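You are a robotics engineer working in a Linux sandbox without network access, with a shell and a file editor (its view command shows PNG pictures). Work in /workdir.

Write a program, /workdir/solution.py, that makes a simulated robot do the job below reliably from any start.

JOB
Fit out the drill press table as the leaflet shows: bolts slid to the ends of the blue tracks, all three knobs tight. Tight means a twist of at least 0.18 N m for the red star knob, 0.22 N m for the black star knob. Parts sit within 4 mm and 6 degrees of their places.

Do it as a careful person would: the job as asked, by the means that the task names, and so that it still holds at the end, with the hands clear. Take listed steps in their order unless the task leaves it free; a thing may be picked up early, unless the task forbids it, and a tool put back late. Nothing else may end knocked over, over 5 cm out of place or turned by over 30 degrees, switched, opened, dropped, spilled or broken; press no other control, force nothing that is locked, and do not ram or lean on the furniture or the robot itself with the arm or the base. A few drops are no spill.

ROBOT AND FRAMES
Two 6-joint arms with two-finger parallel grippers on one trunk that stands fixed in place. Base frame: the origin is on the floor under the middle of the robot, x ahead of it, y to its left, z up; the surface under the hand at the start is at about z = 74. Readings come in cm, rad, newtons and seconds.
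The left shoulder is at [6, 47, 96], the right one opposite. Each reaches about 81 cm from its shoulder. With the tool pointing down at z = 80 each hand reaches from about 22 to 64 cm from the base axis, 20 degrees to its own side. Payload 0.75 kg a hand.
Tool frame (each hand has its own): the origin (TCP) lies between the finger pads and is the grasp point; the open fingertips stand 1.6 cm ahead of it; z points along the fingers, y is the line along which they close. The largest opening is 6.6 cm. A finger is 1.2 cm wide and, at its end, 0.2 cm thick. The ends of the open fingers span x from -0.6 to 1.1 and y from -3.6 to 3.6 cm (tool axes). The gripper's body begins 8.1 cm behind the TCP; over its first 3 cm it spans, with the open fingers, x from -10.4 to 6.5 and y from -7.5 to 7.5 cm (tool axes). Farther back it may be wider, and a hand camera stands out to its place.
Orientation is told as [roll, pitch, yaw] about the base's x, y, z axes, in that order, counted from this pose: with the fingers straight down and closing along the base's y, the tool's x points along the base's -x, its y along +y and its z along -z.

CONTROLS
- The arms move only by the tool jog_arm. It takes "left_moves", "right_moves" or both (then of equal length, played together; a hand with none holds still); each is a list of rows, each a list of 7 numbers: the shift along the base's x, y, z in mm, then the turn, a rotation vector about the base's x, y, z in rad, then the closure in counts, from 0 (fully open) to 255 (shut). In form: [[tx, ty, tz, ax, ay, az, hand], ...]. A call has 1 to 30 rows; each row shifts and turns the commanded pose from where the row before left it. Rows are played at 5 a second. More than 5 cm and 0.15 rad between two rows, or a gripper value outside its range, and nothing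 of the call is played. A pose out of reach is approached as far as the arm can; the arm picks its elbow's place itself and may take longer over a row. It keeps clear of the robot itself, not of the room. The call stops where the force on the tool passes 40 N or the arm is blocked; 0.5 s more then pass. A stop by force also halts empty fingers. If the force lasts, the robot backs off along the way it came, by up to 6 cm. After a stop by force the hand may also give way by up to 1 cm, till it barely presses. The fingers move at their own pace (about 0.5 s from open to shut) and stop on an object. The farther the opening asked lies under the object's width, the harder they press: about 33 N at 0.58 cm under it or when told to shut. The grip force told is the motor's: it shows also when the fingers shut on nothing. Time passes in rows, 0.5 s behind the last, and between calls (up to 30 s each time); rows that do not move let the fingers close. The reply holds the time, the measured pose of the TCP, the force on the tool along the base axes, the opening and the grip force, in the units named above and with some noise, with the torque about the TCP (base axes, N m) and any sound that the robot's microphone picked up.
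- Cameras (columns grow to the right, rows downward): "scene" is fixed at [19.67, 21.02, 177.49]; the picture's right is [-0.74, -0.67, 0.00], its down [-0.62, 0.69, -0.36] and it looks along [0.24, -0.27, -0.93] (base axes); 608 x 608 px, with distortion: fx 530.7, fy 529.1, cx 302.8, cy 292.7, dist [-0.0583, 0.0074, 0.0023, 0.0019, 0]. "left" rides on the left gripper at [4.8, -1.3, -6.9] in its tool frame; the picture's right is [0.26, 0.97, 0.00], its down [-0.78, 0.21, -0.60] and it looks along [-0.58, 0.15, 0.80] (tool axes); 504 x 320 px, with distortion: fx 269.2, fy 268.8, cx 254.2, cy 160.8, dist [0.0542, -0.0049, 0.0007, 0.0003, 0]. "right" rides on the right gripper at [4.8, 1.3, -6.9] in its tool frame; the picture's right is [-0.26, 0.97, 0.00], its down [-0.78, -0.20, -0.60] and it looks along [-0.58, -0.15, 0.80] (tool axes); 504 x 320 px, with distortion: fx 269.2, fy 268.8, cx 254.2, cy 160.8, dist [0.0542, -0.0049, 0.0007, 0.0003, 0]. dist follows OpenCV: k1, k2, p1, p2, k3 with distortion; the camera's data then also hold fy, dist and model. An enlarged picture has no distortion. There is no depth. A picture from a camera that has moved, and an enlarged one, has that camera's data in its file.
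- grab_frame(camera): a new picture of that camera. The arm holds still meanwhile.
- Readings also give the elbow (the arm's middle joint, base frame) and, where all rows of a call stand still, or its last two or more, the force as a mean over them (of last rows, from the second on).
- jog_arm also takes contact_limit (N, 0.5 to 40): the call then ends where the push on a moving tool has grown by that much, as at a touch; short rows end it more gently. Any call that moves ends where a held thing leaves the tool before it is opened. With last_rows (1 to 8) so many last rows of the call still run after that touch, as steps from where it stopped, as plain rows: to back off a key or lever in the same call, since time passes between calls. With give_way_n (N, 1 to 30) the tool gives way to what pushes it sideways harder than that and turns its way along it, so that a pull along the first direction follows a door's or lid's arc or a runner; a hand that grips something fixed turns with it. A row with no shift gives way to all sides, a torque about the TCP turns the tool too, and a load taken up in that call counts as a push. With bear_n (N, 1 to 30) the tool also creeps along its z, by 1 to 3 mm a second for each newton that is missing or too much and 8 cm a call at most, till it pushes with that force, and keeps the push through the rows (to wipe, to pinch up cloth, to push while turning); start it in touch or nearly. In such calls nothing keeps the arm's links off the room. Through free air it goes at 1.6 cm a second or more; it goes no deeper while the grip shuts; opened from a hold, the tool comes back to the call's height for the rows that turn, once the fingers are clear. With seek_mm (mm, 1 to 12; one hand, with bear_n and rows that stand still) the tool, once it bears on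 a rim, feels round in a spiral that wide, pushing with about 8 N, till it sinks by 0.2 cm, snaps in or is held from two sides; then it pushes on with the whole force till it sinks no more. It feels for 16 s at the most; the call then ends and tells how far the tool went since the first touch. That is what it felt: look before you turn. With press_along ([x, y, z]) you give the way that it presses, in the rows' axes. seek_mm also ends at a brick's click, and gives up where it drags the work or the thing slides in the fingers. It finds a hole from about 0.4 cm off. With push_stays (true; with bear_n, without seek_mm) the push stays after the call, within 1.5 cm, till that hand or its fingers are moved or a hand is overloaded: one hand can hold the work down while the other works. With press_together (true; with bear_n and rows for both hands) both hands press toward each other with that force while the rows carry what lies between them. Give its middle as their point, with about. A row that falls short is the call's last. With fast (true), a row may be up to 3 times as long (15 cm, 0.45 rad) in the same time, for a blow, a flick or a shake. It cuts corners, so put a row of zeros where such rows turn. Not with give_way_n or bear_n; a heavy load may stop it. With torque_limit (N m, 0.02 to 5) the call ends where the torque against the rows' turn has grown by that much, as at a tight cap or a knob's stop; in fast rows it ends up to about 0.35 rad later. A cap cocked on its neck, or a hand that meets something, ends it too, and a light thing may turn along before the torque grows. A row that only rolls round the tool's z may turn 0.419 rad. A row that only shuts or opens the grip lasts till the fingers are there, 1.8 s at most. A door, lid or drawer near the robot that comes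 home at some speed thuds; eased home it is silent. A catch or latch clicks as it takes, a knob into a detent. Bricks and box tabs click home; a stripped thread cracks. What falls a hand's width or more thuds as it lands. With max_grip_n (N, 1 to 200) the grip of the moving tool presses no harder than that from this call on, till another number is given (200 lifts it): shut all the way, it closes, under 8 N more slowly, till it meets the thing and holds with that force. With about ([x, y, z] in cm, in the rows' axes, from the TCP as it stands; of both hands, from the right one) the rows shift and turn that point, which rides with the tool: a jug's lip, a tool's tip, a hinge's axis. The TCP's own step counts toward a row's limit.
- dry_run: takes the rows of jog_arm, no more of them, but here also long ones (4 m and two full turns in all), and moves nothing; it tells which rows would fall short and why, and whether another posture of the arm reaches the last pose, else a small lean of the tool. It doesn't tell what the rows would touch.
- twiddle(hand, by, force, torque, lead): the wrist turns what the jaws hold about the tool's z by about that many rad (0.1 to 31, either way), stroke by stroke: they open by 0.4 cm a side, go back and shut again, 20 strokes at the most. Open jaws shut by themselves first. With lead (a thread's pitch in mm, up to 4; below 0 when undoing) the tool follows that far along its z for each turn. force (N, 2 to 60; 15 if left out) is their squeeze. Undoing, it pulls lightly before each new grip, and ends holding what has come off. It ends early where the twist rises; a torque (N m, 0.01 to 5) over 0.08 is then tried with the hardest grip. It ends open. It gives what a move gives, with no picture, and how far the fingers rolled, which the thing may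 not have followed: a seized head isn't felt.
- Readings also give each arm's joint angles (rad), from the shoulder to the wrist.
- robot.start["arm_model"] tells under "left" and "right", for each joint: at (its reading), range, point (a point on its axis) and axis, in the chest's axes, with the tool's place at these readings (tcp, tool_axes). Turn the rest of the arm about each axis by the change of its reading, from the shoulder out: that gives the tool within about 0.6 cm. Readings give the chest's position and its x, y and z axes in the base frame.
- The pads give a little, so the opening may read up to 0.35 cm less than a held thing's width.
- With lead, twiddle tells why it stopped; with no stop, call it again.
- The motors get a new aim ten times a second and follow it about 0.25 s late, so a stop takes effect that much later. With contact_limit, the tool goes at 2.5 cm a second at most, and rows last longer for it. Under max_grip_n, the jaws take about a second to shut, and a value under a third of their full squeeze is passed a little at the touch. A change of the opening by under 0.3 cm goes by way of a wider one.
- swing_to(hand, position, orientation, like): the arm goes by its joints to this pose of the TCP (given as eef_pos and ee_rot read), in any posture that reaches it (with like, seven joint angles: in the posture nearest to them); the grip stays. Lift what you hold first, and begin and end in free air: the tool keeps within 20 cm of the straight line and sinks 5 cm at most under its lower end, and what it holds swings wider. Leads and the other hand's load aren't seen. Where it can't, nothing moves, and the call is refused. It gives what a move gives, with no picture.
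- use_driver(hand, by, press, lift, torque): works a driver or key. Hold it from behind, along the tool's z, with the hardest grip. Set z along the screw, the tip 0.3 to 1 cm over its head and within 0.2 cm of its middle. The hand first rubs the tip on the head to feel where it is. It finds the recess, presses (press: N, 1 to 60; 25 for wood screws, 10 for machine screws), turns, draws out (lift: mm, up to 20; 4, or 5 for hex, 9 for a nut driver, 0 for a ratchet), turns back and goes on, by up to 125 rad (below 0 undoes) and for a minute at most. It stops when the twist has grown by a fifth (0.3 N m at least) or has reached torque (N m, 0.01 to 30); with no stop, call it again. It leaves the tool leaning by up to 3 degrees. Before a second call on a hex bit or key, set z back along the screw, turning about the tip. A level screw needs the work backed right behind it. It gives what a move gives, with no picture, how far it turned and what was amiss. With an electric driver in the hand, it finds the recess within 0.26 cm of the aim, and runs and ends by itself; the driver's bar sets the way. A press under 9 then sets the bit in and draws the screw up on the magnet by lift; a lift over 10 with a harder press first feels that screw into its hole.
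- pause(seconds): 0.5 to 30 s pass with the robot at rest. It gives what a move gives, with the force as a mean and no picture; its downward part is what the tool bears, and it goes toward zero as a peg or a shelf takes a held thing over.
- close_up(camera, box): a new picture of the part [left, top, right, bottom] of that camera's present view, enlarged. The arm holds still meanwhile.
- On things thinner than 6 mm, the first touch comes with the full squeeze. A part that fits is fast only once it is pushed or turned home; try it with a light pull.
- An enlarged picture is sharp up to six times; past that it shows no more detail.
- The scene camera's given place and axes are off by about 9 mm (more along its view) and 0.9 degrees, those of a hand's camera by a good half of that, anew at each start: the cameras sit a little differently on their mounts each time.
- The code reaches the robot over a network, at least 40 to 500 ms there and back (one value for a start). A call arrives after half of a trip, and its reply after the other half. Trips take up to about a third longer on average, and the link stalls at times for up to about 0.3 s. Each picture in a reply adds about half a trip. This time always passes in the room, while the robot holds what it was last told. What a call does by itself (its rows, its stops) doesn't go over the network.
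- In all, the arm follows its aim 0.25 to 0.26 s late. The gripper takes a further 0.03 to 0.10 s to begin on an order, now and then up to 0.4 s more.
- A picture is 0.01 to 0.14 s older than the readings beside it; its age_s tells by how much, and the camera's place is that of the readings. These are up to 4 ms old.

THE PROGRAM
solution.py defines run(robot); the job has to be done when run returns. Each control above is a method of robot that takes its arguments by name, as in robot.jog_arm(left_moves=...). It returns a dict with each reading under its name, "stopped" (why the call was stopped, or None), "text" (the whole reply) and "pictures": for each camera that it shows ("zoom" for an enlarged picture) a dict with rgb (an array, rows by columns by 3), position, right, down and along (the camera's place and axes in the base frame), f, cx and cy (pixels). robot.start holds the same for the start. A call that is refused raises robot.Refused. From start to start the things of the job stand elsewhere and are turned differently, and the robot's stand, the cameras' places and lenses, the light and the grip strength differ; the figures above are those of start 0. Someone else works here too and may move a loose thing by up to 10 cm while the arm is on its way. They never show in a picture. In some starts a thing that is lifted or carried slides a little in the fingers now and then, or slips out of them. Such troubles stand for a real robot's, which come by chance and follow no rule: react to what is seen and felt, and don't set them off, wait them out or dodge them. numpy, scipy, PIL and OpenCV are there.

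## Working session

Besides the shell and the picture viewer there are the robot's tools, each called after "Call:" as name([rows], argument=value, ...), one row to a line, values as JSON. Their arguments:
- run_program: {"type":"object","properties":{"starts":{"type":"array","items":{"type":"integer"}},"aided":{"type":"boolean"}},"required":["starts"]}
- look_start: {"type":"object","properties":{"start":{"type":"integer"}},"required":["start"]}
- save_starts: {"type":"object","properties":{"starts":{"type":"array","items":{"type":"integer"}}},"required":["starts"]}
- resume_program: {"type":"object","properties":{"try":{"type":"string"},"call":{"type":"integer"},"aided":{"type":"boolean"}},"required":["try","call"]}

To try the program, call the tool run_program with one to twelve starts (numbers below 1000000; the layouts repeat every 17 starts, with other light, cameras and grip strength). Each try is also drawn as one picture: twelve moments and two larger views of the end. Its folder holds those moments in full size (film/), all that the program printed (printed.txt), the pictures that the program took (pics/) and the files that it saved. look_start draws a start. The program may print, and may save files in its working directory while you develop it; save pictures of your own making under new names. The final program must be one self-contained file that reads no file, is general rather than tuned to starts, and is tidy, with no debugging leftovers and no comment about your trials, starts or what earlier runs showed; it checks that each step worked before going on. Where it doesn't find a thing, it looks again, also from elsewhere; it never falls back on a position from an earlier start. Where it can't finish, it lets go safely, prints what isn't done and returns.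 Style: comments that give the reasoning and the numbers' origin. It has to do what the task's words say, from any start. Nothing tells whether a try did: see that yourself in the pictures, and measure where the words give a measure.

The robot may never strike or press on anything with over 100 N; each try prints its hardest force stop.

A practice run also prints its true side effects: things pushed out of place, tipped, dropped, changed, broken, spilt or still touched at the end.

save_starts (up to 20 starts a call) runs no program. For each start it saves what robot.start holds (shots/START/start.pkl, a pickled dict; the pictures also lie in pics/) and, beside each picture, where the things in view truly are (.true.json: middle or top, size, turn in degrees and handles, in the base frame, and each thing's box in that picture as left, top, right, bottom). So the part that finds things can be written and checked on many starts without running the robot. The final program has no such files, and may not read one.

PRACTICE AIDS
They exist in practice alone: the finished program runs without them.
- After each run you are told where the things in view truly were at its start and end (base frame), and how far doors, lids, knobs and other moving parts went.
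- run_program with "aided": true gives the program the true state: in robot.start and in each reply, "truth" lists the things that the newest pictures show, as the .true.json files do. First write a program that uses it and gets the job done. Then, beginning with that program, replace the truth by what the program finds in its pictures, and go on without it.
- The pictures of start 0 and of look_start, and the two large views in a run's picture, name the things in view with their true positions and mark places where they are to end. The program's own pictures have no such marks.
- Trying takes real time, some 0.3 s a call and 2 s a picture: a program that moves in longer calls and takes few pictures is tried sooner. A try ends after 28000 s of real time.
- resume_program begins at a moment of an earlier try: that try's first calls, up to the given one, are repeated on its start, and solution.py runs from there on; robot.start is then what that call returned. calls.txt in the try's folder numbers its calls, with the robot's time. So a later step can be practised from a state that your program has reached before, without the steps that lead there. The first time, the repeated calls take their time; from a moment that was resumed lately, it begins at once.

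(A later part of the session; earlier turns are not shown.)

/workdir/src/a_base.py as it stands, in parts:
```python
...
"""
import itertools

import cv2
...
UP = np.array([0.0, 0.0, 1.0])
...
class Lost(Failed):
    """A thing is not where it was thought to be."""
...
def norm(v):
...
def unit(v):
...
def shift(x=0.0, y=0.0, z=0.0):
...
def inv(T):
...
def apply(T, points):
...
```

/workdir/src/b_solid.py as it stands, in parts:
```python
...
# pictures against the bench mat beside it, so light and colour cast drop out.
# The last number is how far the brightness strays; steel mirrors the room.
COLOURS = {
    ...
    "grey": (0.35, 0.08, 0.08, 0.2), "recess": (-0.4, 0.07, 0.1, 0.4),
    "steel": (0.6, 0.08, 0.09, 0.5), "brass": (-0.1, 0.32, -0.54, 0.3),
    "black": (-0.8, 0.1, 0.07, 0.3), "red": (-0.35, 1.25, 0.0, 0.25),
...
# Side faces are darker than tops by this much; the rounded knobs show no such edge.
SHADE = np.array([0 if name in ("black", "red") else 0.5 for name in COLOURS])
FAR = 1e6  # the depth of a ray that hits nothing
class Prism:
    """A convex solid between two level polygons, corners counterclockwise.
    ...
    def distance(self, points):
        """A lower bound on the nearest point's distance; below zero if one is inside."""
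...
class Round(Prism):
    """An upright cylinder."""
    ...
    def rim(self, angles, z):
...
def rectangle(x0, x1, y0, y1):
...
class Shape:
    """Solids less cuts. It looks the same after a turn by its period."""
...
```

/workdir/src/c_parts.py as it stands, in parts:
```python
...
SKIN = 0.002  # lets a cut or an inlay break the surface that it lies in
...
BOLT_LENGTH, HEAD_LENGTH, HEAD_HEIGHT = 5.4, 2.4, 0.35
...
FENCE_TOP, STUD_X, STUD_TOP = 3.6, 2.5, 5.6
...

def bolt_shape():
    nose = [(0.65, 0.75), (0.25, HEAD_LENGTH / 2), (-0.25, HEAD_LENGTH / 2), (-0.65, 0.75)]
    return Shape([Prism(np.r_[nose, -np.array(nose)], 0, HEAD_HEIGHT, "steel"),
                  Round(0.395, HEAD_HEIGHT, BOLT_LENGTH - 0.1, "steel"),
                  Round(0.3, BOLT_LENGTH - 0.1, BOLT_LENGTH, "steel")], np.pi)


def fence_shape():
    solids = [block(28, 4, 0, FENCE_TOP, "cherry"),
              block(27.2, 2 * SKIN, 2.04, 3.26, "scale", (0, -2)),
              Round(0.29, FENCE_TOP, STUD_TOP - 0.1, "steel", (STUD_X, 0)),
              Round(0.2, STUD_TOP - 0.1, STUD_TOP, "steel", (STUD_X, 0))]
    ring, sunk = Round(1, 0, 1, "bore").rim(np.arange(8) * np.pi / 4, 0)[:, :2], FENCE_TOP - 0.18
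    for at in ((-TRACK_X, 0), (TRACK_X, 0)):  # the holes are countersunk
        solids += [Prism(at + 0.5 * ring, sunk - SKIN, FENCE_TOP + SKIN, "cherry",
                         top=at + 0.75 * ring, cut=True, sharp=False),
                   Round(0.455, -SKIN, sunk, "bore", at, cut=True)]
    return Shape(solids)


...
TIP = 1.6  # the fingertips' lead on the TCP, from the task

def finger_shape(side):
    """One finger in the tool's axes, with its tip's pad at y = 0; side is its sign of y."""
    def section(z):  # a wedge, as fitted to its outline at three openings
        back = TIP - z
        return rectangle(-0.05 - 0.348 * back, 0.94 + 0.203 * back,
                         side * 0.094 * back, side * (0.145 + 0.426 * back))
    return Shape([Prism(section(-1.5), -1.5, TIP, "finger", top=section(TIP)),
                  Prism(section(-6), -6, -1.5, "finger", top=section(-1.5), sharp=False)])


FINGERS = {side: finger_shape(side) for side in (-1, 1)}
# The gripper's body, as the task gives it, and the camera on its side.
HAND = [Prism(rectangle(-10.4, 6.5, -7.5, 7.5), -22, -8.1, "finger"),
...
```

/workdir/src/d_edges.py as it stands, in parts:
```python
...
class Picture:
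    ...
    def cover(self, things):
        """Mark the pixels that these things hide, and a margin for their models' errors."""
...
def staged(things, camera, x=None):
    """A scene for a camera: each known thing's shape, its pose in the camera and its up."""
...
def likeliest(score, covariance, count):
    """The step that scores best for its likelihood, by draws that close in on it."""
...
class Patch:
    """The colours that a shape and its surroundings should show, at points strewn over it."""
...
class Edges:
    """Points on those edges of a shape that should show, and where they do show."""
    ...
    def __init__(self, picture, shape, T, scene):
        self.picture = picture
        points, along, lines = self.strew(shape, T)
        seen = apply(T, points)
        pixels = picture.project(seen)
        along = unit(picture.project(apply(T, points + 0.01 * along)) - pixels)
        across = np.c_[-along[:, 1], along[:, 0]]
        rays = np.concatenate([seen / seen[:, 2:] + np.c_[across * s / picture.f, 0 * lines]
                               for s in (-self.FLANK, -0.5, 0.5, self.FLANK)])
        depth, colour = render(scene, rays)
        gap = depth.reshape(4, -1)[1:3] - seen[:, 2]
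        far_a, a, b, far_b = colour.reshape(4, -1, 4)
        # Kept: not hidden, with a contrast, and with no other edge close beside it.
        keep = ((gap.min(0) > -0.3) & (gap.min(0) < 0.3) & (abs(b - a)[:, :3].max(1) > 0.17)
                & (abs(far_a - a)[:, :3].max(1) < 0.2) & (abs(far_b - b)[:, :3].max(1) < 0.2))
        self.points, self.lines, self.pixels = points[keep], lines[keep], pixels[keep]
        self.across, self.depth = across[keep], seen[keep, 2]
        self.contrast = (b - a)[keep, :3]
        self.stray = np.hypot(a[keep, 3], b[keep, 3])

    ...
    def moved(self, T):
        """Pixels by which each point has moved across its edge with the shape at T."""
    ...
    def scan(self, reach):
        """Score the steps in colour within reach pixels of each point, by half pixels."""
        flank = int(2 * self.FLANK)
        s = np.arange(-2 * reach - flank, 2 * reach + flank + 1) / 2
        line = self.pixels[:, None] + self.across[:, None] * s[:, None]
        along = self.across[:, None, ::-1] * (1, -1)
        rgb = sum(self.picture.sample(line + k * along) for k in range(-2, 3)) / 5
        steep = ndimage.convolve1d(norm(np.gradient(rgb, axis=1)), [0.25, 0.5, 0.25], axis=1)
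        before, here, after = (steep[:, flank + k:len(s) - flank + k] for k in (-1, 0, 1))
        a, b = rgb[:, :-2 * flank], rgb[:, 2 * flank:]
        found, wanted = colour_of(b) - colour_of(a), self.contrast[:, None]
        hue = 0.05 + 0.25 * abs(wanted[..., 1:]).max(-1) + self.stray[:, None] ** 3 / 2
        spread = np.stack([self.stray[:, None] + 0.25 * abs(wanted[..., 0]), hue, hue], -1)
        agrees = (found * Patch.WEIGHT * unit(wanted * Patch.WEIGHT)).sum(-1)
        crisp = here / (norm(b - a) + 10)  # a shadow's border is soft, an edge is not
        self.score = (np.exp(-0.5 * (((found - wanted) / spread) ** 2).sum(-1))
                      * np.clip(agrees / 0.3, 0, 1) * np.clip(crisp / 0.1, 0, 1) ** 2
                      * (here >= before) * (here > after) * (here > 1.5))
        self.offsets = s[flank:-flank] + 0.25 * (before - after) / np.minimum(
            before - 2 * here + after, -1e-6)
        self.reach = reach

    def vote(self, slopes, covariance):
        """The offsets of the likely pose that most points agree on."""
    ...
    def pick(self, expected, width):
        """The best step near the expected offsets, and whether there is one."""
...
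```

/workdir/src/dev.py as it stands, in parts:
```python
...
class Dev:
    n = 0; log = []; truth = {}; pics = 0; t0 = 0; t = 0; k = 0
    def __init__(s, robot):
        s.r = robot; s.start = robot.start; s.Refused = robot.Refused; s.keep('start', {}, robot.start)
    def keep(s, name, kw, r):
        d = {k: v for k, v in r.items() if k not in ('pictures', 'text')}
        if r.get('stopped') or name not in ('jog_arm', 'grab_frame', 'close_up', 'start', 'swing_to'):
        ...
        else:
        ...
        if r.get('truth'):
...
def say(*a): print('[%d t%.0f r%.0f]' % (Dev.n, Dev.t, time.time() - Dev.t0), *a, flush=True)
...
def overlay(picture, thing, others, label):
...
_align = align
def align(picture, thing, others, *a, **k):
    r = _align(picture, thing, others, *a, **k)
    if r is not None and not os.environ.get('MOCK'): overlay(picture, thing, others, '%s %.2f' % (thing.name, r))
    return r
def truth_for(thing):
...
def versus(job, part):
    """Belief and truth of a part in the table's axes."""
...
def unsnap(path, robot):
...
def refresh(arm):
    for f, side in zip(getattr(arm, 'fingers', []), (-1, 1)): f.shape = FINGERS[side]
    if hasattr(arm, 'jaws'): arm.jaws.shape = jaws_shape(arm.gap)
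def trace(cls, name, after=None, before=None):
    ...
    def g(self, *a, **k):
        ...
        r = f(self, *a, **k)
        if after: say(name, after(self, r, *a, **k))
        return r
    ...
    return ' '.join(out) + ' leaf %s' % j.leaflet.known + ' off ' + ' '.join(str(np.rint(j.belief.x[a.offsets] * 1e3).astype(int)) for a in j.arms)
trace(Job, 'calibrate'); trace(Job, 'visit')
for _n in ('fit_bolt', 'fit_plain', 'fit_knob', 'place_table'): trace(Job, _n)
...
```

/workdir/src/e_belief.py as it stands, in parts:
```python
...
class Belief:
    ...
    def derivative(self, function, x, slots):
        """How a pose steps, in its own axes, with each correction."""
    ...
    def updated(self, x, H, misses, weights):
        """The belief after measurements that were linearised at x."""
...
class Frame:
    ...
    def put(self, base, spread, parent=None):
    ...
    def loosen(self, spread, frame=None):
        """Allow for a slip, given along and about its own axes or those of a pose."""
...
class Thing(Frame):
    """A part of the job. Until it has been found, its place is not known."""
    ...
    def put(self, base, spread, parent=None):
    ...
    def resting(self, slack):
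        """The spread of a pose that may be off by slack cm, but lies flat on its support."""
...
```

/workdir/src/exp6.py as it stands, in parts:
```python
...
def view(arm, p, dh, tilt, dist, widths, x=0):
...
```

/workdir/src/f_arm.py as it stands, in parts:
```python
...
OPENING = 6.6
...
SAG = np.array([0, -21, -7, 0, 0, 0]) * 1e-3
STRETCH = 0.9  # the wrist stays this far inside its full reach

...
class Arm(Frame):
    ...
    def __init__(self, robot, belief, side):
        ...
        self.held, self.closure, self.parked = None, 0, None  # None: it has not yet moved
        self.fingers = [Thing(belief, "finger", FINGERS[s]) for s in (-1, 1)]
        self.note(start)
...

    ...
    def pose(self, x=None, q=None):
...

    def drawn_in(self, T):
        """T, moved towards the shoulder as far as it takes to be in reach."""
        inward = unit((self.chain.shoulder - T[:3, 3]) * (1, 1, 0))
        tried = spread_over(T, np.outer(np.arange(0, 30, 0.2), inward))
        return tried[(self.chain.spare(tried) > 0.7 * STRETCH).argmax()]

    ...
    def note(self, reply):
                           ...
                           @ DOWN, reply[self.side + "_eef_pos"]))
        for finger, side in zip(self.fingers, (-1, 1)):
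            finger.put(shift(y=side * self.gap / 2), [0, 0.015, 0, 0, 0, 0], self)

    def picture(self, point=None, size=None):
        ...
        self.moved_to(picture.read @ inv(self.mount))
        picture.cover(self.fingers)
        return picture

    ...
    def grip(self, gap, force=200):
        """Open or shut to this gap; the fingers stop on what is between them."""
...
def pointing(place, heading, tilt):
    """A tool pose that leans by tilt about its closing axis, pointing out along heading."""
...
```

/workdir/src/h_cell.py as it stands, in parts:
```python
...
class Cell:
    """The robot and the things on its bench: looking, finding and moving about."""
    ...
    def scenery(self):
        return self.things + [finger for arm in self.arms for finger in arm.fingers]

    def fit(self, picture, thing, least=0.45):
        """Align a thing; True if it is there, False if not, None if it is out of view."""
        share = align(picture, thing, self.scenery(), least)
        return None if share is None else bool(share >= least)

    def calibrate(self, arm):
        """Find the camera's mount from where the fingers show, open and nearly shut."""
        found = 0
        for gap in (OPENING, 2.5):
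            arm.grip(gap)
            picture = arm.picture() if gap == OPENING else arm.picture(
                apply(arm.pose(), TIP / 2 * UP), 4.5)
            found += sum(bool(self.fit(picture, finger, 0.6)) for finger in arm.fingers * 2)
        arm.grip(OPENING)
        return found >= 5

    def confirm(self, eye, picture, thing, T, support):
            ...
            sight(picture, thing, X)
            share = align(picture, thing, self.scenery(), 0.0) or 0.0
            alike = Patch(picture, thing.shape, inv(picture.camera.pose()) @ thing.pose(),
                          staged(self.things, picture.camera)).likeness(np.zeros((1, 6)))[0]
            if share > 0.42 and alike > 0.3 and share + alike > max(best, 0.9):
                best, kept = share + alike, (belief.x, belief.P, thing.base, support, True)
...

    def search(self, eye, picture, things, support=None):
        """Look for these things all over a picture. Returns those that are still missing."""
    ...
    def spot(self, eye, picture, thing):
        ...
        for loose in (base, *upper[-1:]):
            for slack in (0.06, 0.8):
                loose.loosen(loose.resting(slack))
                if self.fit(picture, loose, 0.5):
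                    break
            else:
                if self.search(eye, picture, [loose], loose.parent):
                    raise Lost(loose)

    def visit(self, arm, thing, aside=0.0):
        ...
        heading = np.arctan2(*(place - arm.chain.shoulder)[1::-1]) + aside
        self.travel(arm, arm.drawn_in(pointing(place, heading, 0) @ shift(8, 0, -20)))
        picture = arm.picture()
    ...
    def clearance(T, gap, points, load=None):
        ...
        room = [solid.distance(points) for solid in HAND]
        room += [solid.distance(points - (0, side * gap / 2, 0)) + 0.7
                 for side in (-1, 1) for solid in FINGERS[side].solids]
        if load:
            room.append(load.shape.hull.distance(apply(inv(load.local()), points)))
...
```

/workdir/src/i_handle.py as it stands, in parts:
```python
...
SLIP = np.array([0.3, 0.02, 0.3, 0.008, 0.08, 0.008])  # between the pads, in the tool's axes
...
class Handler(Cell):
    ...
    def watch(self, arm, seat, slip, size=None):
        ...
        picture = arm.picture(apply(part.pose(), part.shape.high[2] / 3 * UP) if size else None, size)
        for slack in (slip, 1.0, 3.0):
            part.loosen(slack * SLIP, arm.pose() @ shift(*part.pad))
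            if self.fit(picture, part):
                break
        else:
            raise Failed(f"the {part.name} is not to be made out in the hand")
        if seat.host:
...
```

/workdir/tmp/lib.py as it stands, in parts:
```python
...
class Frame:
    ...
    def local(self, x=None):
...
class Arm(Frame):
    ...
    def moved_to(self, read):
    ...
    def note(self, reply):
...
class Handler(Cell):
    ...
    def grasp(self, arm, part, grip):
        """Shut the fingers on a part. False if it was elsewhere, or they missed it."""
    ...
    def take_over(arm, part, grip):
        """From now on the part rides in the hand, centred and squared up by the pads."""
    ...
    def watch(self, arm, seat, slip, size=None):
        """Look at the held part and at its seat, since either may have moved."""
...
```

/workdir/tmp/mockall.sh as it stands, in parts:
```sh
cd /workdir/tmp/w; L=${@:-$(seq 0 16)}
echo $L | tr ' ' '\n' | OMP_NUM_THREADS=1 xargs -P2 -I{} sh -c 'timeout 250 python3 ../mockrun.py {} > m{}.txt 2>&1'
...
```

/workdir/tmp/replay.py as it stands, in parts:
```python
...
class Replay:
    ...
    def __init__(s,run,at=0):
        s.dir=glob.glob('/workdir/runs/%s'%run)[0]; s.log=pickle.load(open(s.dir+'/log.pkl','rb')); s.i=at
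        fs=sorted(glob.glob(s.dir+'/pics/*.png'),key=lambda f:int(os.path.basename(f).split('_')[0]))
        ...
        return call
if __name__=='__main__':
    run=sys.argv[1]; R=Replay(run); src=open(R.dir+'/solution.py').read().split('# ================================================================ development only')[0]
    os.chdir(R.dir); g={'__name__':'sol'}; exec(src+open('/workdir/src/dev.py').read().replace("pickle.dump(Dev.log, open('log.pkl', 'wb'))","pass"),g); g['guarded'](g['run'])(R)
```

```bash
cd /workdir; python3 - <<'E'
import re
def sub(f,a,b):
    s=open('src/'+f).read(); assert a in s,(f,a[:60]); open('src/'+f,'w').write(s.replace(a,b,1))
sub('a_base.py','import itertools\n','import functools\nimport itertools\n')
sub('b_solid.py','"steel": (0.6, 0.08, 0.09, 0.5), "brass"','"steel": (0.4, 0.08, 0.09, 0.45), "mirror": (0.4, 0.08, 0.09, 1.0),\n    "brass"')
sub('b_solid.py','# The last number is how far the brightness strays; steel mirrors the room.','# The last number is how far the brightness strays. Steel is grey on top, but\n# its sides mirror the room, and may be brighter or darker than anything.')
sub('b_solid.py','if name in ("black", "red")','if name in ("black", "red", "mirror")')
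sub('c_parts.py','''def bolt_shape():
    nose = [(0.65, 0.75), (0.25, HEAD_LENGTH / 2), (-0.25, HEAD_LENGTH / 2), (-0.65, 0.75)]
    return Shape([Prism(np.r_[nose, -np.array(nose)], 0, HEAD_HEIGHT, "steel"),
                  Round(0.395, HEAD_HEIGHT, BOLT_LENGTH - 0.1, "steel"),
                  Round(0.3, BOLT_LENGTH - 0.1, BOLT_LENGTH, "steel")], np.pi)
''','''def octagon(radius):
    angles = np.arange(8) * np.pi / 4
    return radius * np.c_[np.cos(angles), np.sin(angles)]


def rod(radius, z0, z1, at=(0, 0)):
    """A threaded rod with a chamfered, flat end."""
    return [Round(radius, z0, z1 - 0.18, "mirror", at),
            Prism(at + octagon(radius), z1 - 0.18, z1 - SKIN, "mirror",
                  top=at + octagon(radius - 0.1), sharp=False),
            Round(radius - 0.1, z1 - SKIN, z1, "steel", at)]


def bolt_shape():
    nose = [(0.65, 0.75), (0.25, HEAD_LENGTH / 2), (-0.25, HEAD_LENGTH / 2), (-0.65, 0.75)]
    head = np.r_[nose, -np.array(nose)]
    return Shape([Prism(head, 0, HEAD_HEIGHT - SKIN, "mirror"),
                  Prism(head, HEAD_HEIGHT - SKIN, HEAD_HEIGHT, "steel"),
                  *rod(0.395, HEAD_HEIGHT, BOLT_LENGTH)], np.pi)
''')
sub('c_parts.py','''              Round(0.29, FENCE_TOP, STUD_TOP - 0.1, "steel", (STUD_X, 0)),
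              Round(0.2, STUD_TOP - 0.1, STUD_TOP, "steel", (STUD_X, 0))]
    ring, sunk = Round(1, 0, 1, "bore").rim(np.arange(8) * np.pi / 4, 0)[:, :2], FENCE_TOP - 0.18
''','''              *rod(0.29, FENCE_TOP, STUD_TOP, (STUD_X, 0))]
    sunk = FENCE_TOP - 0.18
''')
sub('c_parts.py','''Prism(at + 0.5 * ring, sunk - SKIN, FENCE_TOP + SKIN, "cherry",
                         top=at + 0.75 * ring, cut=True, sharp=False),''','''Prism(at + octagon(0.5), sunk - SKIN, FENCE_TOP + SKIN, "cherry",
                         top=at + octagon(0.75), cut=True, sharp=False),''')
s=open('src/c_parts.py').read()
a=s.index('def finger_shape'); b=s.index("# The gripper's body")
s=s[:a]+'''@functools.lru_cache(64)
def jaws_shape(gap):
    """Both fingers in the tool's axes: wedges, as fitted to their outline at three openings."""
    def section(z, side):
        back = TIP - z
        return rectangle(-0.05 - 0.348 * back, 0.94 + 0.203 * back,
                         side * (gap / 2 + 0.094 * back), side * (gap / 2 + 0.145 + 0.426 * back))
    return Shape([Prism(section(z0, side), z0, z1, "finger", top=section(z1, side), sharp=z1 > 0)
                  for z0, z1 in ((-1.5, TIP), (-6, -1.5)) for side in (-1, 1)])


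'''+s[b:]
open('src/c_parts.py','w').write(s)
# edges
sub('d_edges.py','(abs(b - a)[:, :3].max(1) > 0.17)','(abs(b - a).max(1) > 0.17)')
sub('d_edges.py','''        agrees = (found * Patch.WEIGHT * unit(wanted * Patch.WEIGHT)).sum(-1)
''','''        agrees = np.where(self.stray[:, None] < 1,  # at a mirror, any step will do
                          (found * Patch.WEIGHT * unit(wanted * Patch.WEIGHT)).sum(-1),
                          norm(found * Patch.WEIGHT))
''')
sub('d_edges.py','''        self.contrast = (b - a)[keep, :3]
''','''        self.contrast = (b - a)[keep, :3]
''')
sub('d_edges.py','''& (abs(far_a - a)[:, :3].max(1) < 0.2) & (abs(far_b - b)[:, :3].max(1) < 0.2))''','''& (abs(far_a - a).max(1) < 0.2) & (abs(far_b - b).max(1) < 0.2))''')
# arm
sub('f_arm.py','STRETCH = 0.9  # the wrist stays this far inside its full reach','''# The wrist stays this far inside its full reach. At half of that, the elbow's
# friction alone reads as the 40 N that stop the arm.
STRETCH = 1.4''')
sub('f_arm.py','self.fingers = [Thing(belief, "finger", FINGERS[s]) for s in (-1, 1)]','self.jaws = Thing(belief, "fingers", jaws_shape(OPENING))\n        self.jaws.put(np.eye(4), np.zeros(6), self)')
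sub('f_arm.py','''        for finger, side in zip(self.fingers, (-1, 1)):
            finger.put(shift(y=side * self.gap / 2), [0, 0.015, 0, 0, 0, 0], self)
''','''        self.jaws.shape = jaws_shape(round(self.gap, 2))
''')
sub('f_arm.py','picture.cover(self.fingers)','picture.cover([self.jaws])')
sub('f_arm.py','''    def drawn_in(self, T):
        """T, moved towards the shoulder as far as it takes to be in reach."""''','''    def drawn_in(self, T, spare=0.7 * STRETCH):
        """T, moved towards the shoulder as far as it takes to be in reach."""''')
sub('f_arm.py','> 0.7 * STRETCH).argmax()','> spare).argmax()')
sub('h_cell.py','[finger for arm in self.arms for finger in arm.fingers]','[arm.jaws for arm in self.arms]')
sub('h_cell.py','''        found = 0
        for gap in (OPENING, 2.5):
            arm.grip(gap)
            picture = arm.picture() if gap == OPENING else arm.picture(
                apply(arm.pose(), TIP / 2 * UP), 4.5)
            found += sum(bool(self.fit(picture, finger, 0.6)) for finger in arm.fingers * 2)
        arm.grip(OPENING)
        return found >= 5
''','''        found = []
        for gap, point in ((OPENING, None), (2.5, apply(arm.pose(), TIP / 2 * UP))):
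            arm.grip(gap)
            picture = arm.picture(point, 4.5)
            picture.cover([])
            found.append(self.fit(picture, arm.jaws, 0.7))
        arm.grip(OPENING)
        return all(found)
''')
sub('h_cell.py','''        room += [solid.distance(points - (0, side * gap / 2, 0)) + 0.7
                 for side in (-1, 1) for solid in FINGERS[side].solids]
''','''        room += [solid.distance(points) + 0.7 for solid in jaws_shape(round(gap, 2)).solids]
''')
sub('h_cell.py','arm.drawn_in(pointing(place, heading, 0) @ shift(8, 0, -20)))','arm.drawn_in(pointing(place, heading, 0) @ shift(8, 0, -20), 4.0))')
s=open('src/e_belief.py').read()
s=s[:s.index('def align(')]+'''def align(picture, thing, others):
    """Fit a thing to a picture; the belief is left as it is.

    Returns the share of the expected edge points that were found, or None if
    too little of the thing is in view to tell, and the belief after the fit.
    """
    belief, camera = thing.belief, picture.camera
    slots = np.r_[thing.slots(), camera.slots()]
    things = [thing] + [t for t in others if t is not thing]

    def in_camera(x):
        return inv(camera.pose(x)) @ thing.pose(x)

    def by_edges(x, P):
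        for attempt in range(4):
            T = in_camera(x)
            edges = Edges(picture, thing.shape, T, staged(things, camera, x))
            if len(edges.points) < 10:
                return None, x, P
            D, slopes = belief.derivative(in_camera, x, slots), edges.slopes(T)
            covariance = D @ P @ D.T
            doubt = np.sqrt(((slopes @ covariance) * slopes).sum(1).max())
            edges.scan(int(np.clip(3 * doubt, 6 if attempt == 1 else 3, 60)))
            expected = edges.vote(slopes, covariance) if doubt > 1.5 else np.zeros(len(slopes))
            width = (2.0 + 0.05 * edges.reach, 3.0, 1.5, 1.5)[attempt]
            offsets, found = edges.pick(expected, width)
            # An edge is located to 0.25 px and modelled to 0.12 mm. Its points share
            # these errors, so a whole edge counts as no more than four points.
            sigma = np.hypot(0.25, 0.012 * picture.f[0] / edges.depth)
            count = np.bincount(edges.lines, found)[edges.lines]
            weights = found * np.minimum(1, 4 / (count + 1e-6)) / sigma ** 2
            misses, off = offsets, offsets - expected
            for scale in (width, width / 2, 0, 0):
                robust = 1 / (1 + (off / np.maximum(scale, 2 * sigma)) ** 2)
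                x, P = belief.updated(x, slopes @ D, misses, weights * robust)
                misses = off = offsets - edges.moved(in_camera(x))
            if attempt and abs(offsets - misses).max() < 1:
                break
        # Long edges count less in the share, so that a part slid along them is noticed.
        return np.average(found & (abs(misses) < 0.5 + 2.5 * sigma),
                          weights=np.bincount(edges.lines)[edges.lines] ** -0.5), x, P

    x, P = belief.x, belief.P
    D = belief.derivative(in_camera, x, slots)
    covariance = D @ P @ D.T + 1e-12 * np.eye(6)
    doubt = np.sqrt(np.diag(covariance) @ np.repeat([0.5, 0.5 * thing.shape.radius ** 2], 3))
    near = 0.05 + 0.025 * thing.shape.radius
    if doubt < 2 * near:
        return by_edges(x, P)
    # Edges are easily mistaken for each other from far off. So the colours lead the way too.
    patch = Patch(picture, thing.shape, in_camera(x),
                  staged([t for t in things if t is thing or t.name != "fingers"], camera))
    jump = P @ D.T @ np.linalg.solve(covariance, likeliest(patch.likeness, covariance, 400))
    led = by_edges(x + jump, P * (near / doubt) ** 2)
    return led if (led[0] or 0) > 0.8 else max(led, by_edges(x, P), key=lambda fit: fit[0] or 0)
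'''
open('src/e_belief.py','w').write(s)
sub('h_cell.py','''    def fit(self, picture, thing, least=0.45):
        """Align a thing; True if it is there, False if not, None if it is out of view."""
        share = align(picture, thing, self.scenery(), least)
        return None if share is None else bool(share >= least)
''','''    def fit(self, picture, thing, least=0.5, slips=(np.zeros(6),), frame=None):
        """Take in how a thing shows, if at least this share of its edges is found.

        It may have slipped, by the spreads given in rising order. One picture tells
        little of depth, so a larger slip is only believed where it fits clearly better.
        """
        belief, best = self.belief, None
        before = belief.x, belief.P
        for slip in slips:
            belief.P = before[1].copy()
            thing.loosen(slip, frame)
            share, *after = align(picture, thing, self.scenery())
            if (share or 0) >= least:
                best, least = after, share + 0.12
            if least > 0.87 and best:
                break
        belief.x, belief.P = best or before
        return bool(best)
''')
sub('h_cell.py','''            share = align(picture, thing, self.scenery(), 0.0) or 0.0
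''','''            share, belief.x, belief.P = align(picture, thing, self.scenery())
''')
sub('h_cell.py','if share > 0.42 and alike','if (share or 0) > 0.42 and alike')
sub('h_cell.py','''            for slack in (0.06, 0.8):
                loose.loosen(loose.resting(slack))
                if self.fit(picture, loose, 0.5):
                    break
            else:
                if self.search(eye, picture, [loose], loose.parent):
                    raise Lost(loose)
''','''            if (not self.fit(picture, loose, 0.5, (loose.resting(0.04), loose.resting(0.8)))
                    and self.search(eye, picture, [loose], loose.parent)):
                raise Lost(loose)
''')
sub('i_handle.py','''        for slack in (slip, 1.0, 3.0):
            part.loosen(slack * SLIP, arm.pose() @ shift(*part.pad))
            if self.fit(picture, part):
                break
        else:
''','''        if not self.fit(picture, part, 0.45, np.outer((slip, 1, 3), SLIP),
                        arm.pose() @ shift(*part.pad)):
''')
s=open('src/dev.py').read()
s=s.replace('''    r = _align(picture, thing, others, *a, **k)
    if r is not None and not os.environ.get('MOCK'): overlay(picture, thing, others, '%s %.2f' % (thing.name, r))
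    return r''','''    r = _align(picture, thing, others, *a, **k); Dev.shares.append('%s %.2f' % (thing.name[:5], r[0] or -1))
    return r
_fit = Cell.fit
def fit(self, picture, thing, *a, **k):
    Dev.shares = []; r = _fit(self, picture, thing, *a, **k); Dev.seen.append(' '.join(Dev.shares[:1] + [s.split()[-1] for s in Dev.shares[1:]]))
    if not os.environ.get('MOCK') and any('-1' not in s for s in Dev.shares): overlay(picture, thing, self.scenery(), Dev.seen[-1] + ' %s' % r)
    return r
Cell.fit = fit
_confirm = Cell.confirm
def confirm(self, eye, picture, thing, *a):
    Dev.shares = []; r = _confirm(self, eye, picture, thing, *a); Dev.seen.append('?' + ' '.join(Dev.shares) + ' %d' % r); return r
Cell.confirm = confirm''')
s=s.replace("n = 0; log = [];","n = 0; shares = []; seen = []; log = [];")
s=s.replace("        if after: say(name, after(self, r, *a, **k))","        if after: say(name, after(self, r, *a, **k), '<%s>' % ', '.join(Dev.seen[-5:])); Dev.seen = []")
s=s.replace('''    for f, side in zip(getattr(arm, 'fingers', []), (-1, 1)): f.shape = FINGERS[side]
    if hasattr(arm, 'jaws'): arm.jaws.shape = jaws_shape(arm.gap)''','''    if not hasattr(arm, 'jaws'): arm.jaws = arm.fingers[0]; arm.jaws.name = 'fingers'; arm.jaws.put(np.eye(4), np.zeros(6), arm)
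    arm.jaws.shape = jaws_shape(round(arm.gap, 2))''')
s=s.replace("trace(Job, 'calibrate');","trace(Job, 'calibrate', lambda j, r, arm: '%s %s' % (r, j.belief.x[arm.camera.own][:3]));")
open('src/dev.py','w').write(s)
E
./build.sh dev
cat > tmp/redo.py <<'E'
"""Re-run recorded steps with the present code: redo.py run glob [slip]"""
import sys,os,glob,re; os.environ['NOSNAP']='1'; sys.path[:0]=['/workdir','/workdir/tmp']
import solution as S, numpy as np, time
from replay import Replay, End
out='/workdir/tmp/w'; os.chdir(out)
def load(f):
    run=f.split('/')[-2]; n=int(os.path.basename(f)[1:5]); R=Replay(run,n)
    L=R.log; S.Dev.t0=time.time(); D=S.Dev(R); job,name,a,k=S.unsnap(f,D)
    for l in L[:n+1]:
        if l[2].get('truth'): S.Dev.truth=l[2]['truth']
    for arm in job.arms: arm.robot=D
    S.Dev.seen=[]
    return job,name,a,k
if __name__=='__main__':
    for f in glob.glob('o*.jpg'): os.remove(f)
    for pat in sys.argv[1:]:
        for f in sorted(glob.glob('/workdir/runs/'+pat)):
            job,name,a,k=load(f)
            if name=='watch' and os.environ.get('SLIP'): a=(a[0],a[1],float(os.environ['SLIP']),*a[3:])
            try: getattr(job,name)(*a,**k)
            except (S.Failed,End) as e: print(f[-30:],repr(e),S.Dev.seen)
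E
python3 tmp/redo.py '009_start*/s*calibrate.pkl' | cut -c1-200; SLIP=0.05 python3 tmp/redo.py '009_start9/s007*watch.pkl' '009_start5/s01*watch.pkl' | cut -c1-220; ls runs/009_start[59]/s*
```

```text
[7 t18 r2] calibrate True [-1.16  0.   -0.21] <finge 0.95, finge 1.00>
[12 t29 r1] calibrate True [-1.14  0.02 -0.23] <finge 0.96, finge 1.00>
[17 t42 r2] calibrate True [-1.15  0.02 -0.24] <finge 0.97, finge 1.00>
[7 t14 r2] calibrate True [ 0.27 -0.53  0.58] <finge 1.00, finge 1.00>
[12 t22 r2] calibrate True [-0.01 -0.29  0.62] <finge 0.96, finge 1.00>
[7 t15 r2] calibrate True [0.62 0.08 0.43] <finge 1.00, finge 1.00>
[12 t22 r1] calibrate False [-0.31 -0.17 -0.48] <finge 0.41, finge 0.27>
[17 t28 r1] calibrate False [-0.39 -0.14 -0.75] <finge 0.43, finge 0.04>
[7 t15 r2] calibrate True [ 0.33  0.19 -0.21] <finge 0.94, finge 1.00>
[12 t23 r2] calibrate True [-0.28  0.24 -0.42] <finge 1.00, finge 1.00>
[77 t0 r1] watch miss [-0.1  -1.03  3.95] [-0. -1. -1.] hand [ 0.11  0.   -0.21] F [5. 4. 5.]  true-bel [ 0.1   0.02 -0.12] y-0 tilt 0 <bolt 0.91, table 1.00>
[80 t0 r2] watch miss [-0.1  -0.38 -0.37] [-0. -0. -0.] hand [ 0.46  0.19 -0.82] F [24. 22. -5.]  true-bel [ 0.33 -0.35 -0.6 ] y-4 tilt 3 <bolt 0.75, table 0.72 0.69>
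runs/009_start5/s0000_survey.pkl
runs/009_start5/s0002_calibrate.pkl
runs/009_start5/s0007_calibrate.pkl
runs/009_start5/s0032_visit.pkl
runs/009_start5/s0034_visit.pkl
runs/009_start5/s0037_visit.pkl
runs/009_start5/s0041_visit.pkl
runs/009_start5/s0043_grasp.pkl
runs/009_start5/s0043_place_table.pkl
runs/009_start5/s0043_route.pkl
runs/009_start5/s0043_set_aside.pkl
runs/009_start5/s0054_watch.pkl
runs/009_start5/s0056_watch.pkl
runs/009_start5/s0062_watch.pkl
runs/009_start5/s0067_grasp.pkl
runs/009_start5/s0067_pull.pkl
runs/009_start5/s0067_route.pkl
runs/009_start5/s0087_visit.pkl
runs/009_start5/s0089_fit_bolt.pkl
runs/009_start5/s0089_grasp.pkl
runs/009_start5/s0089_route.pkl
runs/009_start5/s0101_grasp.pkl
runs/009_start5/solution.py
runs/009_start9/s0000_survey.pkl
runs/009_start9/s0002_calibrate.pkl
runs/009_start9/s0007_calibrate.pkl
runs/009_start9/s0028_visit.pkl
runs/009_start9/s0030_visit.pkl
runs/009_start9/s0032_visit.pkl
runs/009_start9/s0036_visit.pkl
runs/009_start9/s0038_grasp.pkl
runs/009_start9/s0038_place_table.pkl
runs/009_start9/s0038_pull.pkl
runs/009_start9/s0038_route.pkl
runs/009_start9/s0057_visit.pkl
runs/009_start9/s0059_fit_bolt.pkl
runs/009_start9/s0059_grasp.pkl
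runs/009_start9/s0059_route.pkl
runs/009_start9/s0076_watch.pkl
runs/009_start9/s0079_watch.pkl
runs/009_start9/s0091_watch.pkl
runs/009_start9/s0093_watch.pkl
runs/009_start9/s0105_watch.pkl
runs/009_start9/s0107_watch.pkl
runs/009_start9/s0119_watch.pkl
runs/009_start9/s0121_watch.pkl
runs/009_start9/s0133_watch.pkl
runs/009_start9/s0135_watch.pkl
runs/009_start9/s0147_watch.pkl
runs/009_start9/s0149_watch.pkl
runs/009_start9/s0155_watch.pkl
runs/009_start9/solution.py
```

```bash
cd /workdir; cat > tmp/t.py <<'E'
import sys; sys.path.insert(0,'/workdir/tmp')
from redo import *
for f in glob.glob('o*.jpg'): os.remove(f)
job,name,a,k=load('/workdir/runs/009_start9/s0076_watch.pkl')
arm,seat=a[:2]
print(S.versus(job,arm.held), S.apply(arm.held.local(),arm.held.middle)-arm.held.pad)
for i in range(7): job.watch(arm,seat,0.03,8 if i else None)
job,name,a,k=load('/workdir/runs/009_start5/s0089_grasp.pkl')
arm,part,grip=a
R=arm.robot.r
print(job.grasp(arm,part,grip)); 
R.i=103; arm.note(R.log[103][2]); arm.moved_to(S.pose(S.Rotation.from_euler('xyz',R.log[102][2]['right_ee_rot']).as_matrix()@S.DOWN,R.log[102][2]['right_eef_pos']))
job.take_over(arm,part,grip)
for i in range(5): job.watch(arm,part.entrance,0.03,8 if i else None)
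E
python3 tmp/t.py | cut -c1-220; python3 tmp/mont.py 3 1.25 tmp/a.png $(ls tmp/w/o*.jpg | sed -n '2p;3p;4p;8p;9p;11p;12p;13p;14p')
```

```text
bolt bel [  9.52 -12.     8.2 ] y180 t0.1 | true-bel [-0.06  0.01 -0.  ] y-1 tilt 0 [ 0.03  0.   -0.05]
[77 t0 r1] watch miss [-0.1  -1.03  3.94] [-0. -1. -1.] hand [ 0.11  0.   -0.21] F [5. 4. 5.]  true-bel [ 0.1   0.02 -0.12] y-0 tilt 0 <bolt 0.91, table 1.00>
[78 t0 r3] watch miss [ 0.18 -0.63 -0.87] [ 2.  0. -3.] hand [ 0.09  0.   -0.19] F [5. 4. 5.]  true-bel [ 0.03  0.02 -0.1 ] y-1 tilt 3 <bolt 0.96, table 0.71 0.72>
[79 t0 r5] watch miss [ 0.5   0.31 -0.5 ] [ 2.  0. -3.] hand [ 0.1   0.   -0.19] F [5. 4. 5.]  true-bel [ 0.07  0.   -0.07] y-0 tilt 2 <bolt 0.96, table 0.64 0.69>
[80 t0 r7] watch miss [ 0.18 -0.68 -0.82] [ 2.  1. -2.] hand [ 0.1   0.   -0.19] F [5. 4. 5.]  true-bel [ 0.06 -0.01 -0.06] y-0 tilt 3 <bolt 0.94, table 0.71 0.73>
[81 t0 r9] watch miss [ 0.51  0.31 -0.56] [ 2.  0. -2.] hand [ 0.1   0.   -0.19] F [5. 4. 5.]  true-bel [ 0.06  0.03 -0.01] y-1 tilt 3 <bolt 0.97, table 0.61 0.62>
[82 t0 r11] watch miss [ 0.17 -0.58 -1.01] [ 3.  1. -2.] hand [ 0.1   0.   -0.19] F [5. 4. 5.]  true-bel [-0.01  0.01 -0.06] y-0 tilt 4 <bolt 0.94, table 0.66 0.65>
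[83 t0 r13] watch miss [ 0.33  0.3  -0.24] [ 2.  1. -1.] hand [ 0.09  0.   -0.18] F [5. 4. 5.]  true-bel [ 0.06  0.06 -0.03] y-1 tilt 3 <bolt 0.93, table 0.62 0.68>
[106 t217 r2] grasp right bolt False gap 0.63 lean 17 miss [ 21.96 -30.45  -4.82] <hardw 0.85, bolt 0.79, hardw 0.83, bolt 0.92>
False
[107 t217 r3] watch miss [ 0.38 -1.26  3.58] [-0. -0.  1.] hand [ 0.03  0.   -0.01] F [-3. -2.  4.]  true-bel [ 0.01 -0.04 -0.06] y-1 tilt 1 <bolt 0.78, table 0.81>
[108 t217 r4] watch miss [-0.03 -0.49 -0.21] [-0. -0.  0.] hand [ 0.02 -0.    0.  ] F [-3. -2.  4.]  true-bel [ 0.06 -0.05 -0.06] y-0 tilt 1 <bolt 0.87, table 0.77>
[109 t217 r6] watch miss [ 0.    0.32 -0.29] [-1. -1.  2.] hand [-0.   -0.01  0.04] F [-3. -2.  4.]  true-bel [ 0.09 -0.09  0.02] y-1 tilt 2 <bolt 0.89, table 0.75 0.75>
[110 t217 r7] watch miss [-0.12 -0.71  0.18] [-1. -1.  2.] hand [-0.01 -0.01  0.05] F [-3. -2.  4.]  true-bel [ 0.13 -0.07  0.05] y-1 tilt 2 <bolt 0.85, table 0.77>
[111 t217 r8] watch miss [ 0.01  1.05 -0.12] [-0.  0.  2.] hand [-0.01 -0.01  0.04] F [-3. -2.  4.]  true-bel [ 0.07 -0.08  0.05] y-1 tilt 0 <bolt 0.98, table 0.81>
```

View /workdir/tmp/a.png

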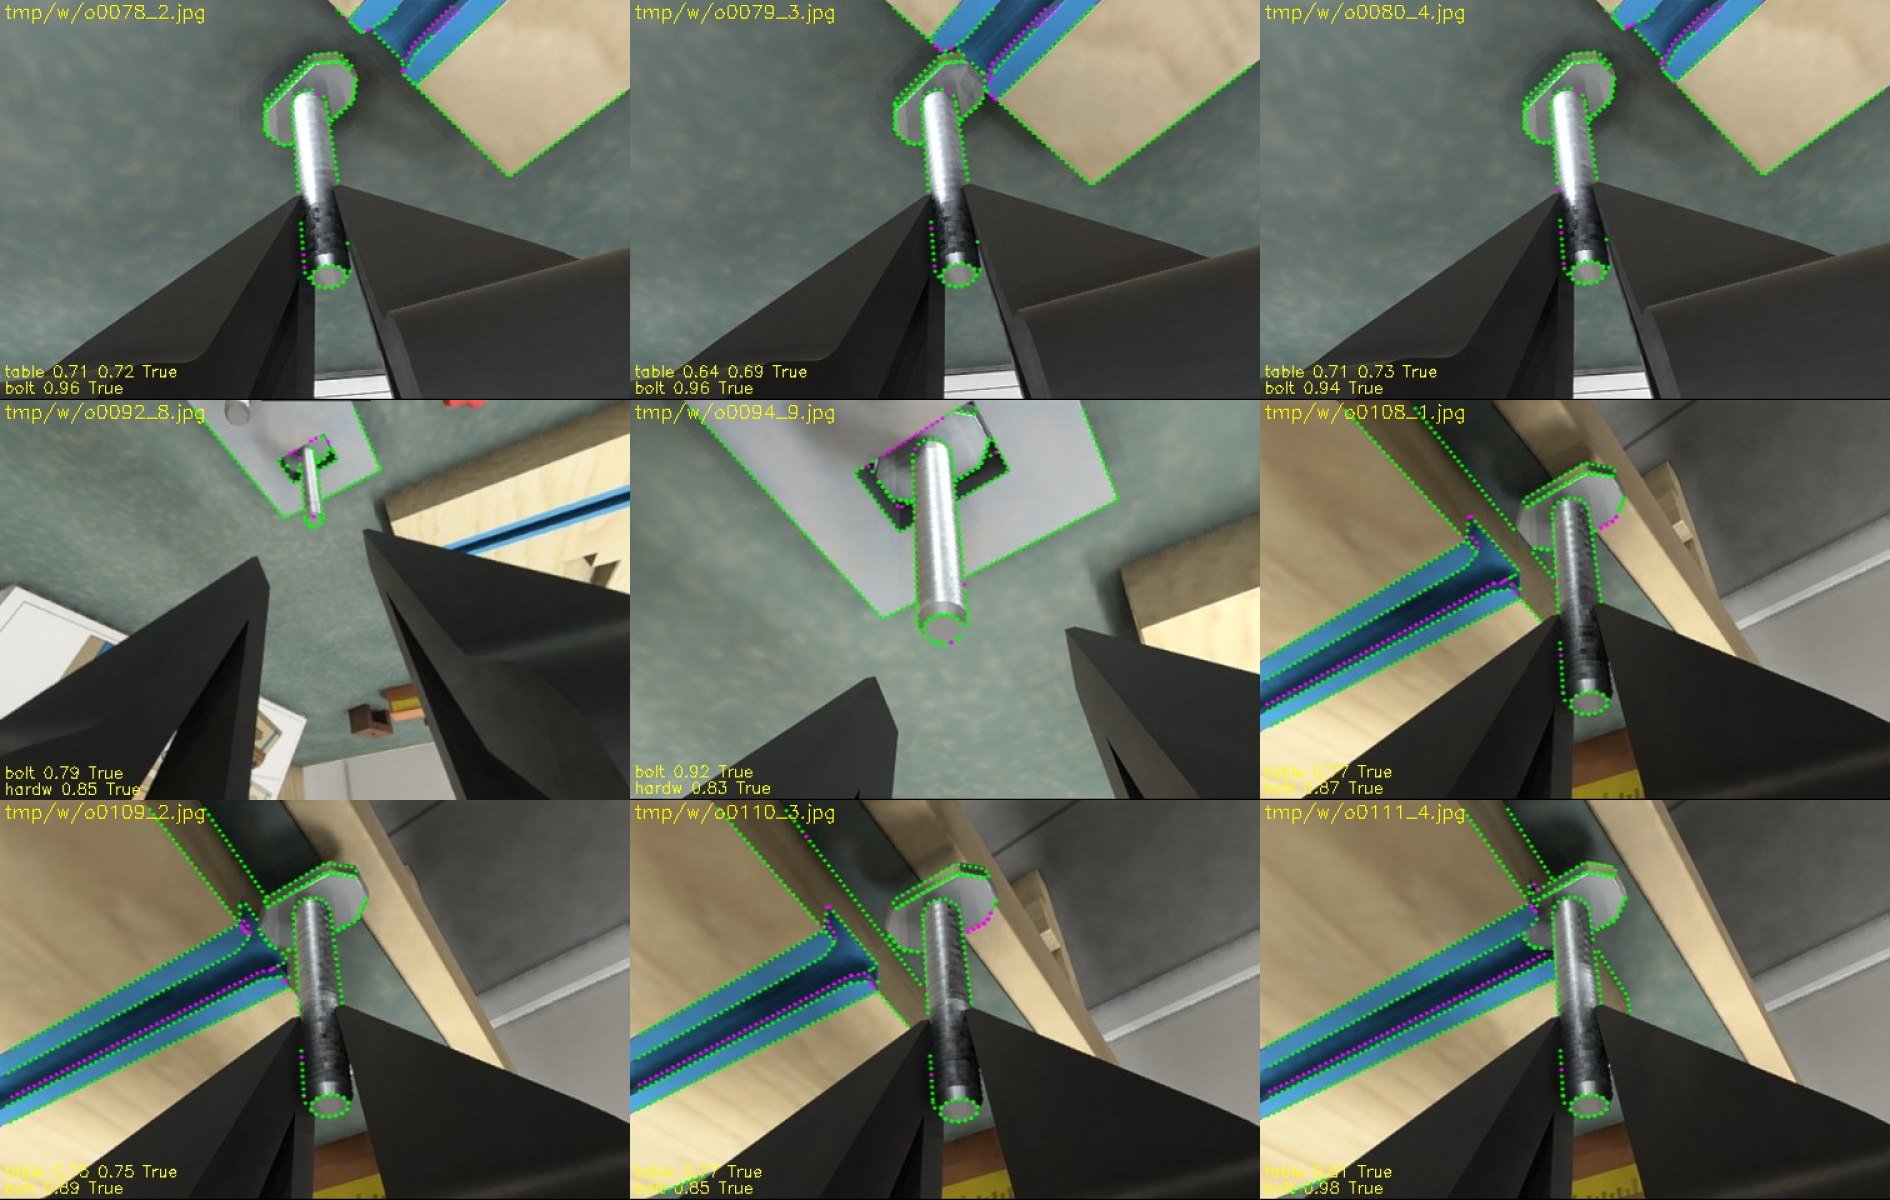

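```bash
cd /workdir; python3 - <<'E'
import pickle,numpy as np
np.set_printoptions(precision=2,suppress=True,linewidth=200)
L=pickle.load(open('/workdir/runs/009_start5/log.pkl','rb'))
for i in list(range(80,90))+list(range(118,147)):
    n,kw,r=L[i]
    tr={t['name'][-5:]+str(k):(t['centre'],t['yaw'],t['tilt']) for k,t in enumerate(r.get('truth',[])) if 'table' in t['name'] or 'bolt' in t['name'] and t['centre'][1]>-20}
    if n=='jog_arm': print(i,len(kw.get('right_moves',[])),r['right_eef_pos'],r['right_force'],r['right_finger_gap'],list(tr.values()))
    else: print(i,n,list(tr.values()))
E
```

```text
80 2 [48.07, -3.21, 77.37] [5.4, 6.1, 4.3] 6.6 [([55.0, -4.1, 75.2], -94.0, 0)]
81 4 [48.07, -3.24, 77.35] [-20.3, -18.5, 2.1] 5.44 [([54.9, -4.1, 75.2], -94.0, 0)]
82 23 [29.08, -2.14, 77.36] [13.0, 15.0, -7.6] 5.44 [([36.0, -3.3, 75.2], -95.0, 0)]
83 3 [29.06, -2.13, 77.35] [7.0, 3.7, 9.6] 5.43 [([36.0, -3.3, 75.2], -95.0, 0)]
84 2 [29.05, -2.12, 77.35] [6.4, 0.2, 8.4] 5.43 [([36.0, -3.3, 75.2], -95.0, 0)]
85 4 [28.47, -1.93, 77.2] [3.2, 2.4, 4.4] 6.61 [([36.0, -3.3, 75.2], -95.0, 0)]
86 5 [28.34, -1.69, 81.36] [-0.4, -1.8, -9.4] 6.61 [([35.9, -3.3, 75.2], -95.0, 0)]
87 4 [28.37, -1.6, 81.43] [1.2, 0.6, -7.9] 6.61 [([35.9, -3.3, 75.2], -95.0, 0)]
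88 8 [30.98, -9.11, 94.15] [0.6, 0.9, -8.6] 6.61 [([35.9, -3.3, 75.2], -95.0, 0)]
89 grab_frame [([35.9, -3.3, 75.2], -95.0, 0)]
118 close_up [([35.9, -3.3, 75.2], -95.0, 0), ([25.1, 7.3, 78.6], -94.0, 2)]
119 2 [25.24, 7.5, 81.23] [7.0, 21.4, -5.7] 0.64 [([35.9, -3.3, 75.2], -95.0, 0), ([25.5, 7.0, 78.2], -94.0, 1)]
120 2 [25.29, 7.49, 81.27] [-0.3, 1.7, -7.4] 0.64 [([35.9, -3.3, 75.2], -95.0, 0), ([25.6, 7.0, 78.3], -94.0, 0)]
121 2 [25.45, 7.44, 81.37] [-0.9, 3.1, -7.6] 0.64 [([35.9, -3.3, 75.2], -95.0, 0), ([25.8, 7.0, 78.3], -94.0, 1)]
122 2 [25.47, 7.45, 81.42] [3.3, 7.9, -7.7] 0.64 [([35.9, -3.3, 75.2], -95.0, 0), ([25.8, 7.0, 78.4], -94.0, 0)]
123 2 [25.26, 7.56, 81.47] [3.4, 7.8, -7.0] 0.64 [([35.9, -3.3, 75.2], -95.0, 0), ([25.5, 7.1, 78.4], -95.0, 0)]
124 3 [25.53, 7.42, 81.15] [0.6, 1.2, 5.4] 0.64 [([35.9, -3.3, 75.2], -95.0, 0), ([25.8, 6.9, 78.1], -94.0, 0)]
125 3 [25.48, 7.43, 81.24] [3.3, 7.5, -7.7] 0.64 [([35.9, -3.3, 75.2], -95.0, 0), ([25.8, 7.0, 78.2], -94.0, 0)]
126 2 [25.37, 7.5, 81.38] [0.2, -1.3, -8.9] 0.64 [([35.9, -3.3, 75.2], -95.0, 0), ([25.7, 7.0, 78.4], -94.0, 0)]
127 7 [26.54, 7.42, 81.28] [-5.2, -13.9, 1.8] 0.64 [([35.9, -3.3, 75.2], -95.0, 0), ([26.8, 7.0, 78.3], -94.0, 0)]
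128 close_up [([35.9, -3.3, 75.2], -95.0, 0), ([26.8, 7.0, 78.3], -94.0, 0)]
129 8 [30.41, 7.12, 81.3] [-10.4, -19.0, 1.9] 0.64 [([35.9, -3.3, 75.2], -95.0, 0), ([30.7, 6.7, 78.3], -95.0, 0)]
130 7 [35.19, 6.72, 81.27] [-12.3, -21.1, 2.0] 0.64 [([35.9, -3.3, 75.2], -95.0, 0), ([35.4, 6.3, 78.3], -94.0, 0)]
131 3 [35.27, 6.73, 81.48] [1.1, 2.8, -8.8] 0.64 [([35.9, -3.3, 75.2], -95.0, 0), ([35.5, 6.4, 78.5], -94.0, 0)]
132 7 [39.26, 6.34, 81.26] [-16.1, -23.3, 1.3] 0.64 [([35.9, -3.3, 75.2], -95.0, 0), ([39.5, 6.0, 78.3], -94.0, 0)]
133 3 [39.28, 6.34, 81.29] [9.0, 12.8, -7.7] 0.64 [([35.9, -3.3, 75.2], -95.0, 0), ([39.5, 6.0, 78.3], -94.0, 0)]
134 6 [42.84, 6.1, 81.28] [-21.1, -26.4, 2.8] 0.65 [([35.9, -3.3, 75.2], -95.0, 0), ([43.0, 5.7, 78.3], -95.0, 1)]
135 3 [42.98, 6.12, 81.39] [14.6, 20.3, -6.1] 0.6 [([36.1, -3.3, 75.2], -95.0, 0), ([43.1, 5.8, 78.4], -95.0, 1)]
136 2 [42.99, 6.1, 81.38] [18.7, 26.6, -6.1] 0.6 [([36.1, -3.3, 75.2], -95.0, 0), ([43.2, 5.7, 78.4], -95.0, 1)]
137 4 [43.1, 6.03, 81.55] [2.9, 3.7, -6.4] 2.46 [([36.1, -3.3, 75.2], -95.0, 0), ([43.1, 5.7, 78.3], -95.0, 0)]
138 5 [43.1, 6.04, 85.54] [1.1, 0.9, -7.2] 2.46 [([36.1, -3.3, 75.2], -95.0, 0), ([43.1, 5.7, 78.3], -95.0, 0)]
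139 4 [43.1, 6.03, 85.65] [4.2, 5.6, -7.9] 6.57 [([36.1, -3.3, 75.2], -95.0, 0), ([43.1, 5.7, 78.3], -95.0, 0)]
140 close_up [([36.1, -3.3, 75.2], -95.0, 0), ([43.1, 5.7, 78.3], -95.0, 0)]
141 30 [31.65, -66.54, 101.52] [10.8, -8.1, 2.3] 6.57 [([36.1, -3.3, 75.2], -95.0, 0), ([43.1, 5.7, 78.3], -95.0, 0)]
142 6 [22.4, -67.39, 100.94] [8.1, -8.8, 2.0] 6.57 [([36.1, -3.3, 75.2], -95.0, 0), ([43.1, 5.7, 78.3], -95.0, 0)]
143 0 [22.28, -67.32, 100.87] [5.6, -6.0, -0.4] 6.57 [([36.1, -3.3, 75.2], -95.0, 0), ([43.1, 5.7, 78.3], -95.0, 0)]
144 0 [22.26, -67.31, 100.87] [5.0, -6.4, -0.9] 6.57 [([36.1, -3.3, 75.2], -95.0, 0), ([43.1, 5.7, 78.3], -95.0, 0)]
145 0 [22.25, -67.3, 100.87] [4.0, -5.6, -0.7] 6.57 [([36.1, -3.3, 75.2], -95.0, 0), ([43.1, 5.7, 78.3], -95.0, 0)]
146 grab_frame [([36.1, -3.3, 75.2], -95.0, 0), ([43.1, 5.7, 78.3], -95.0, 0)]
```

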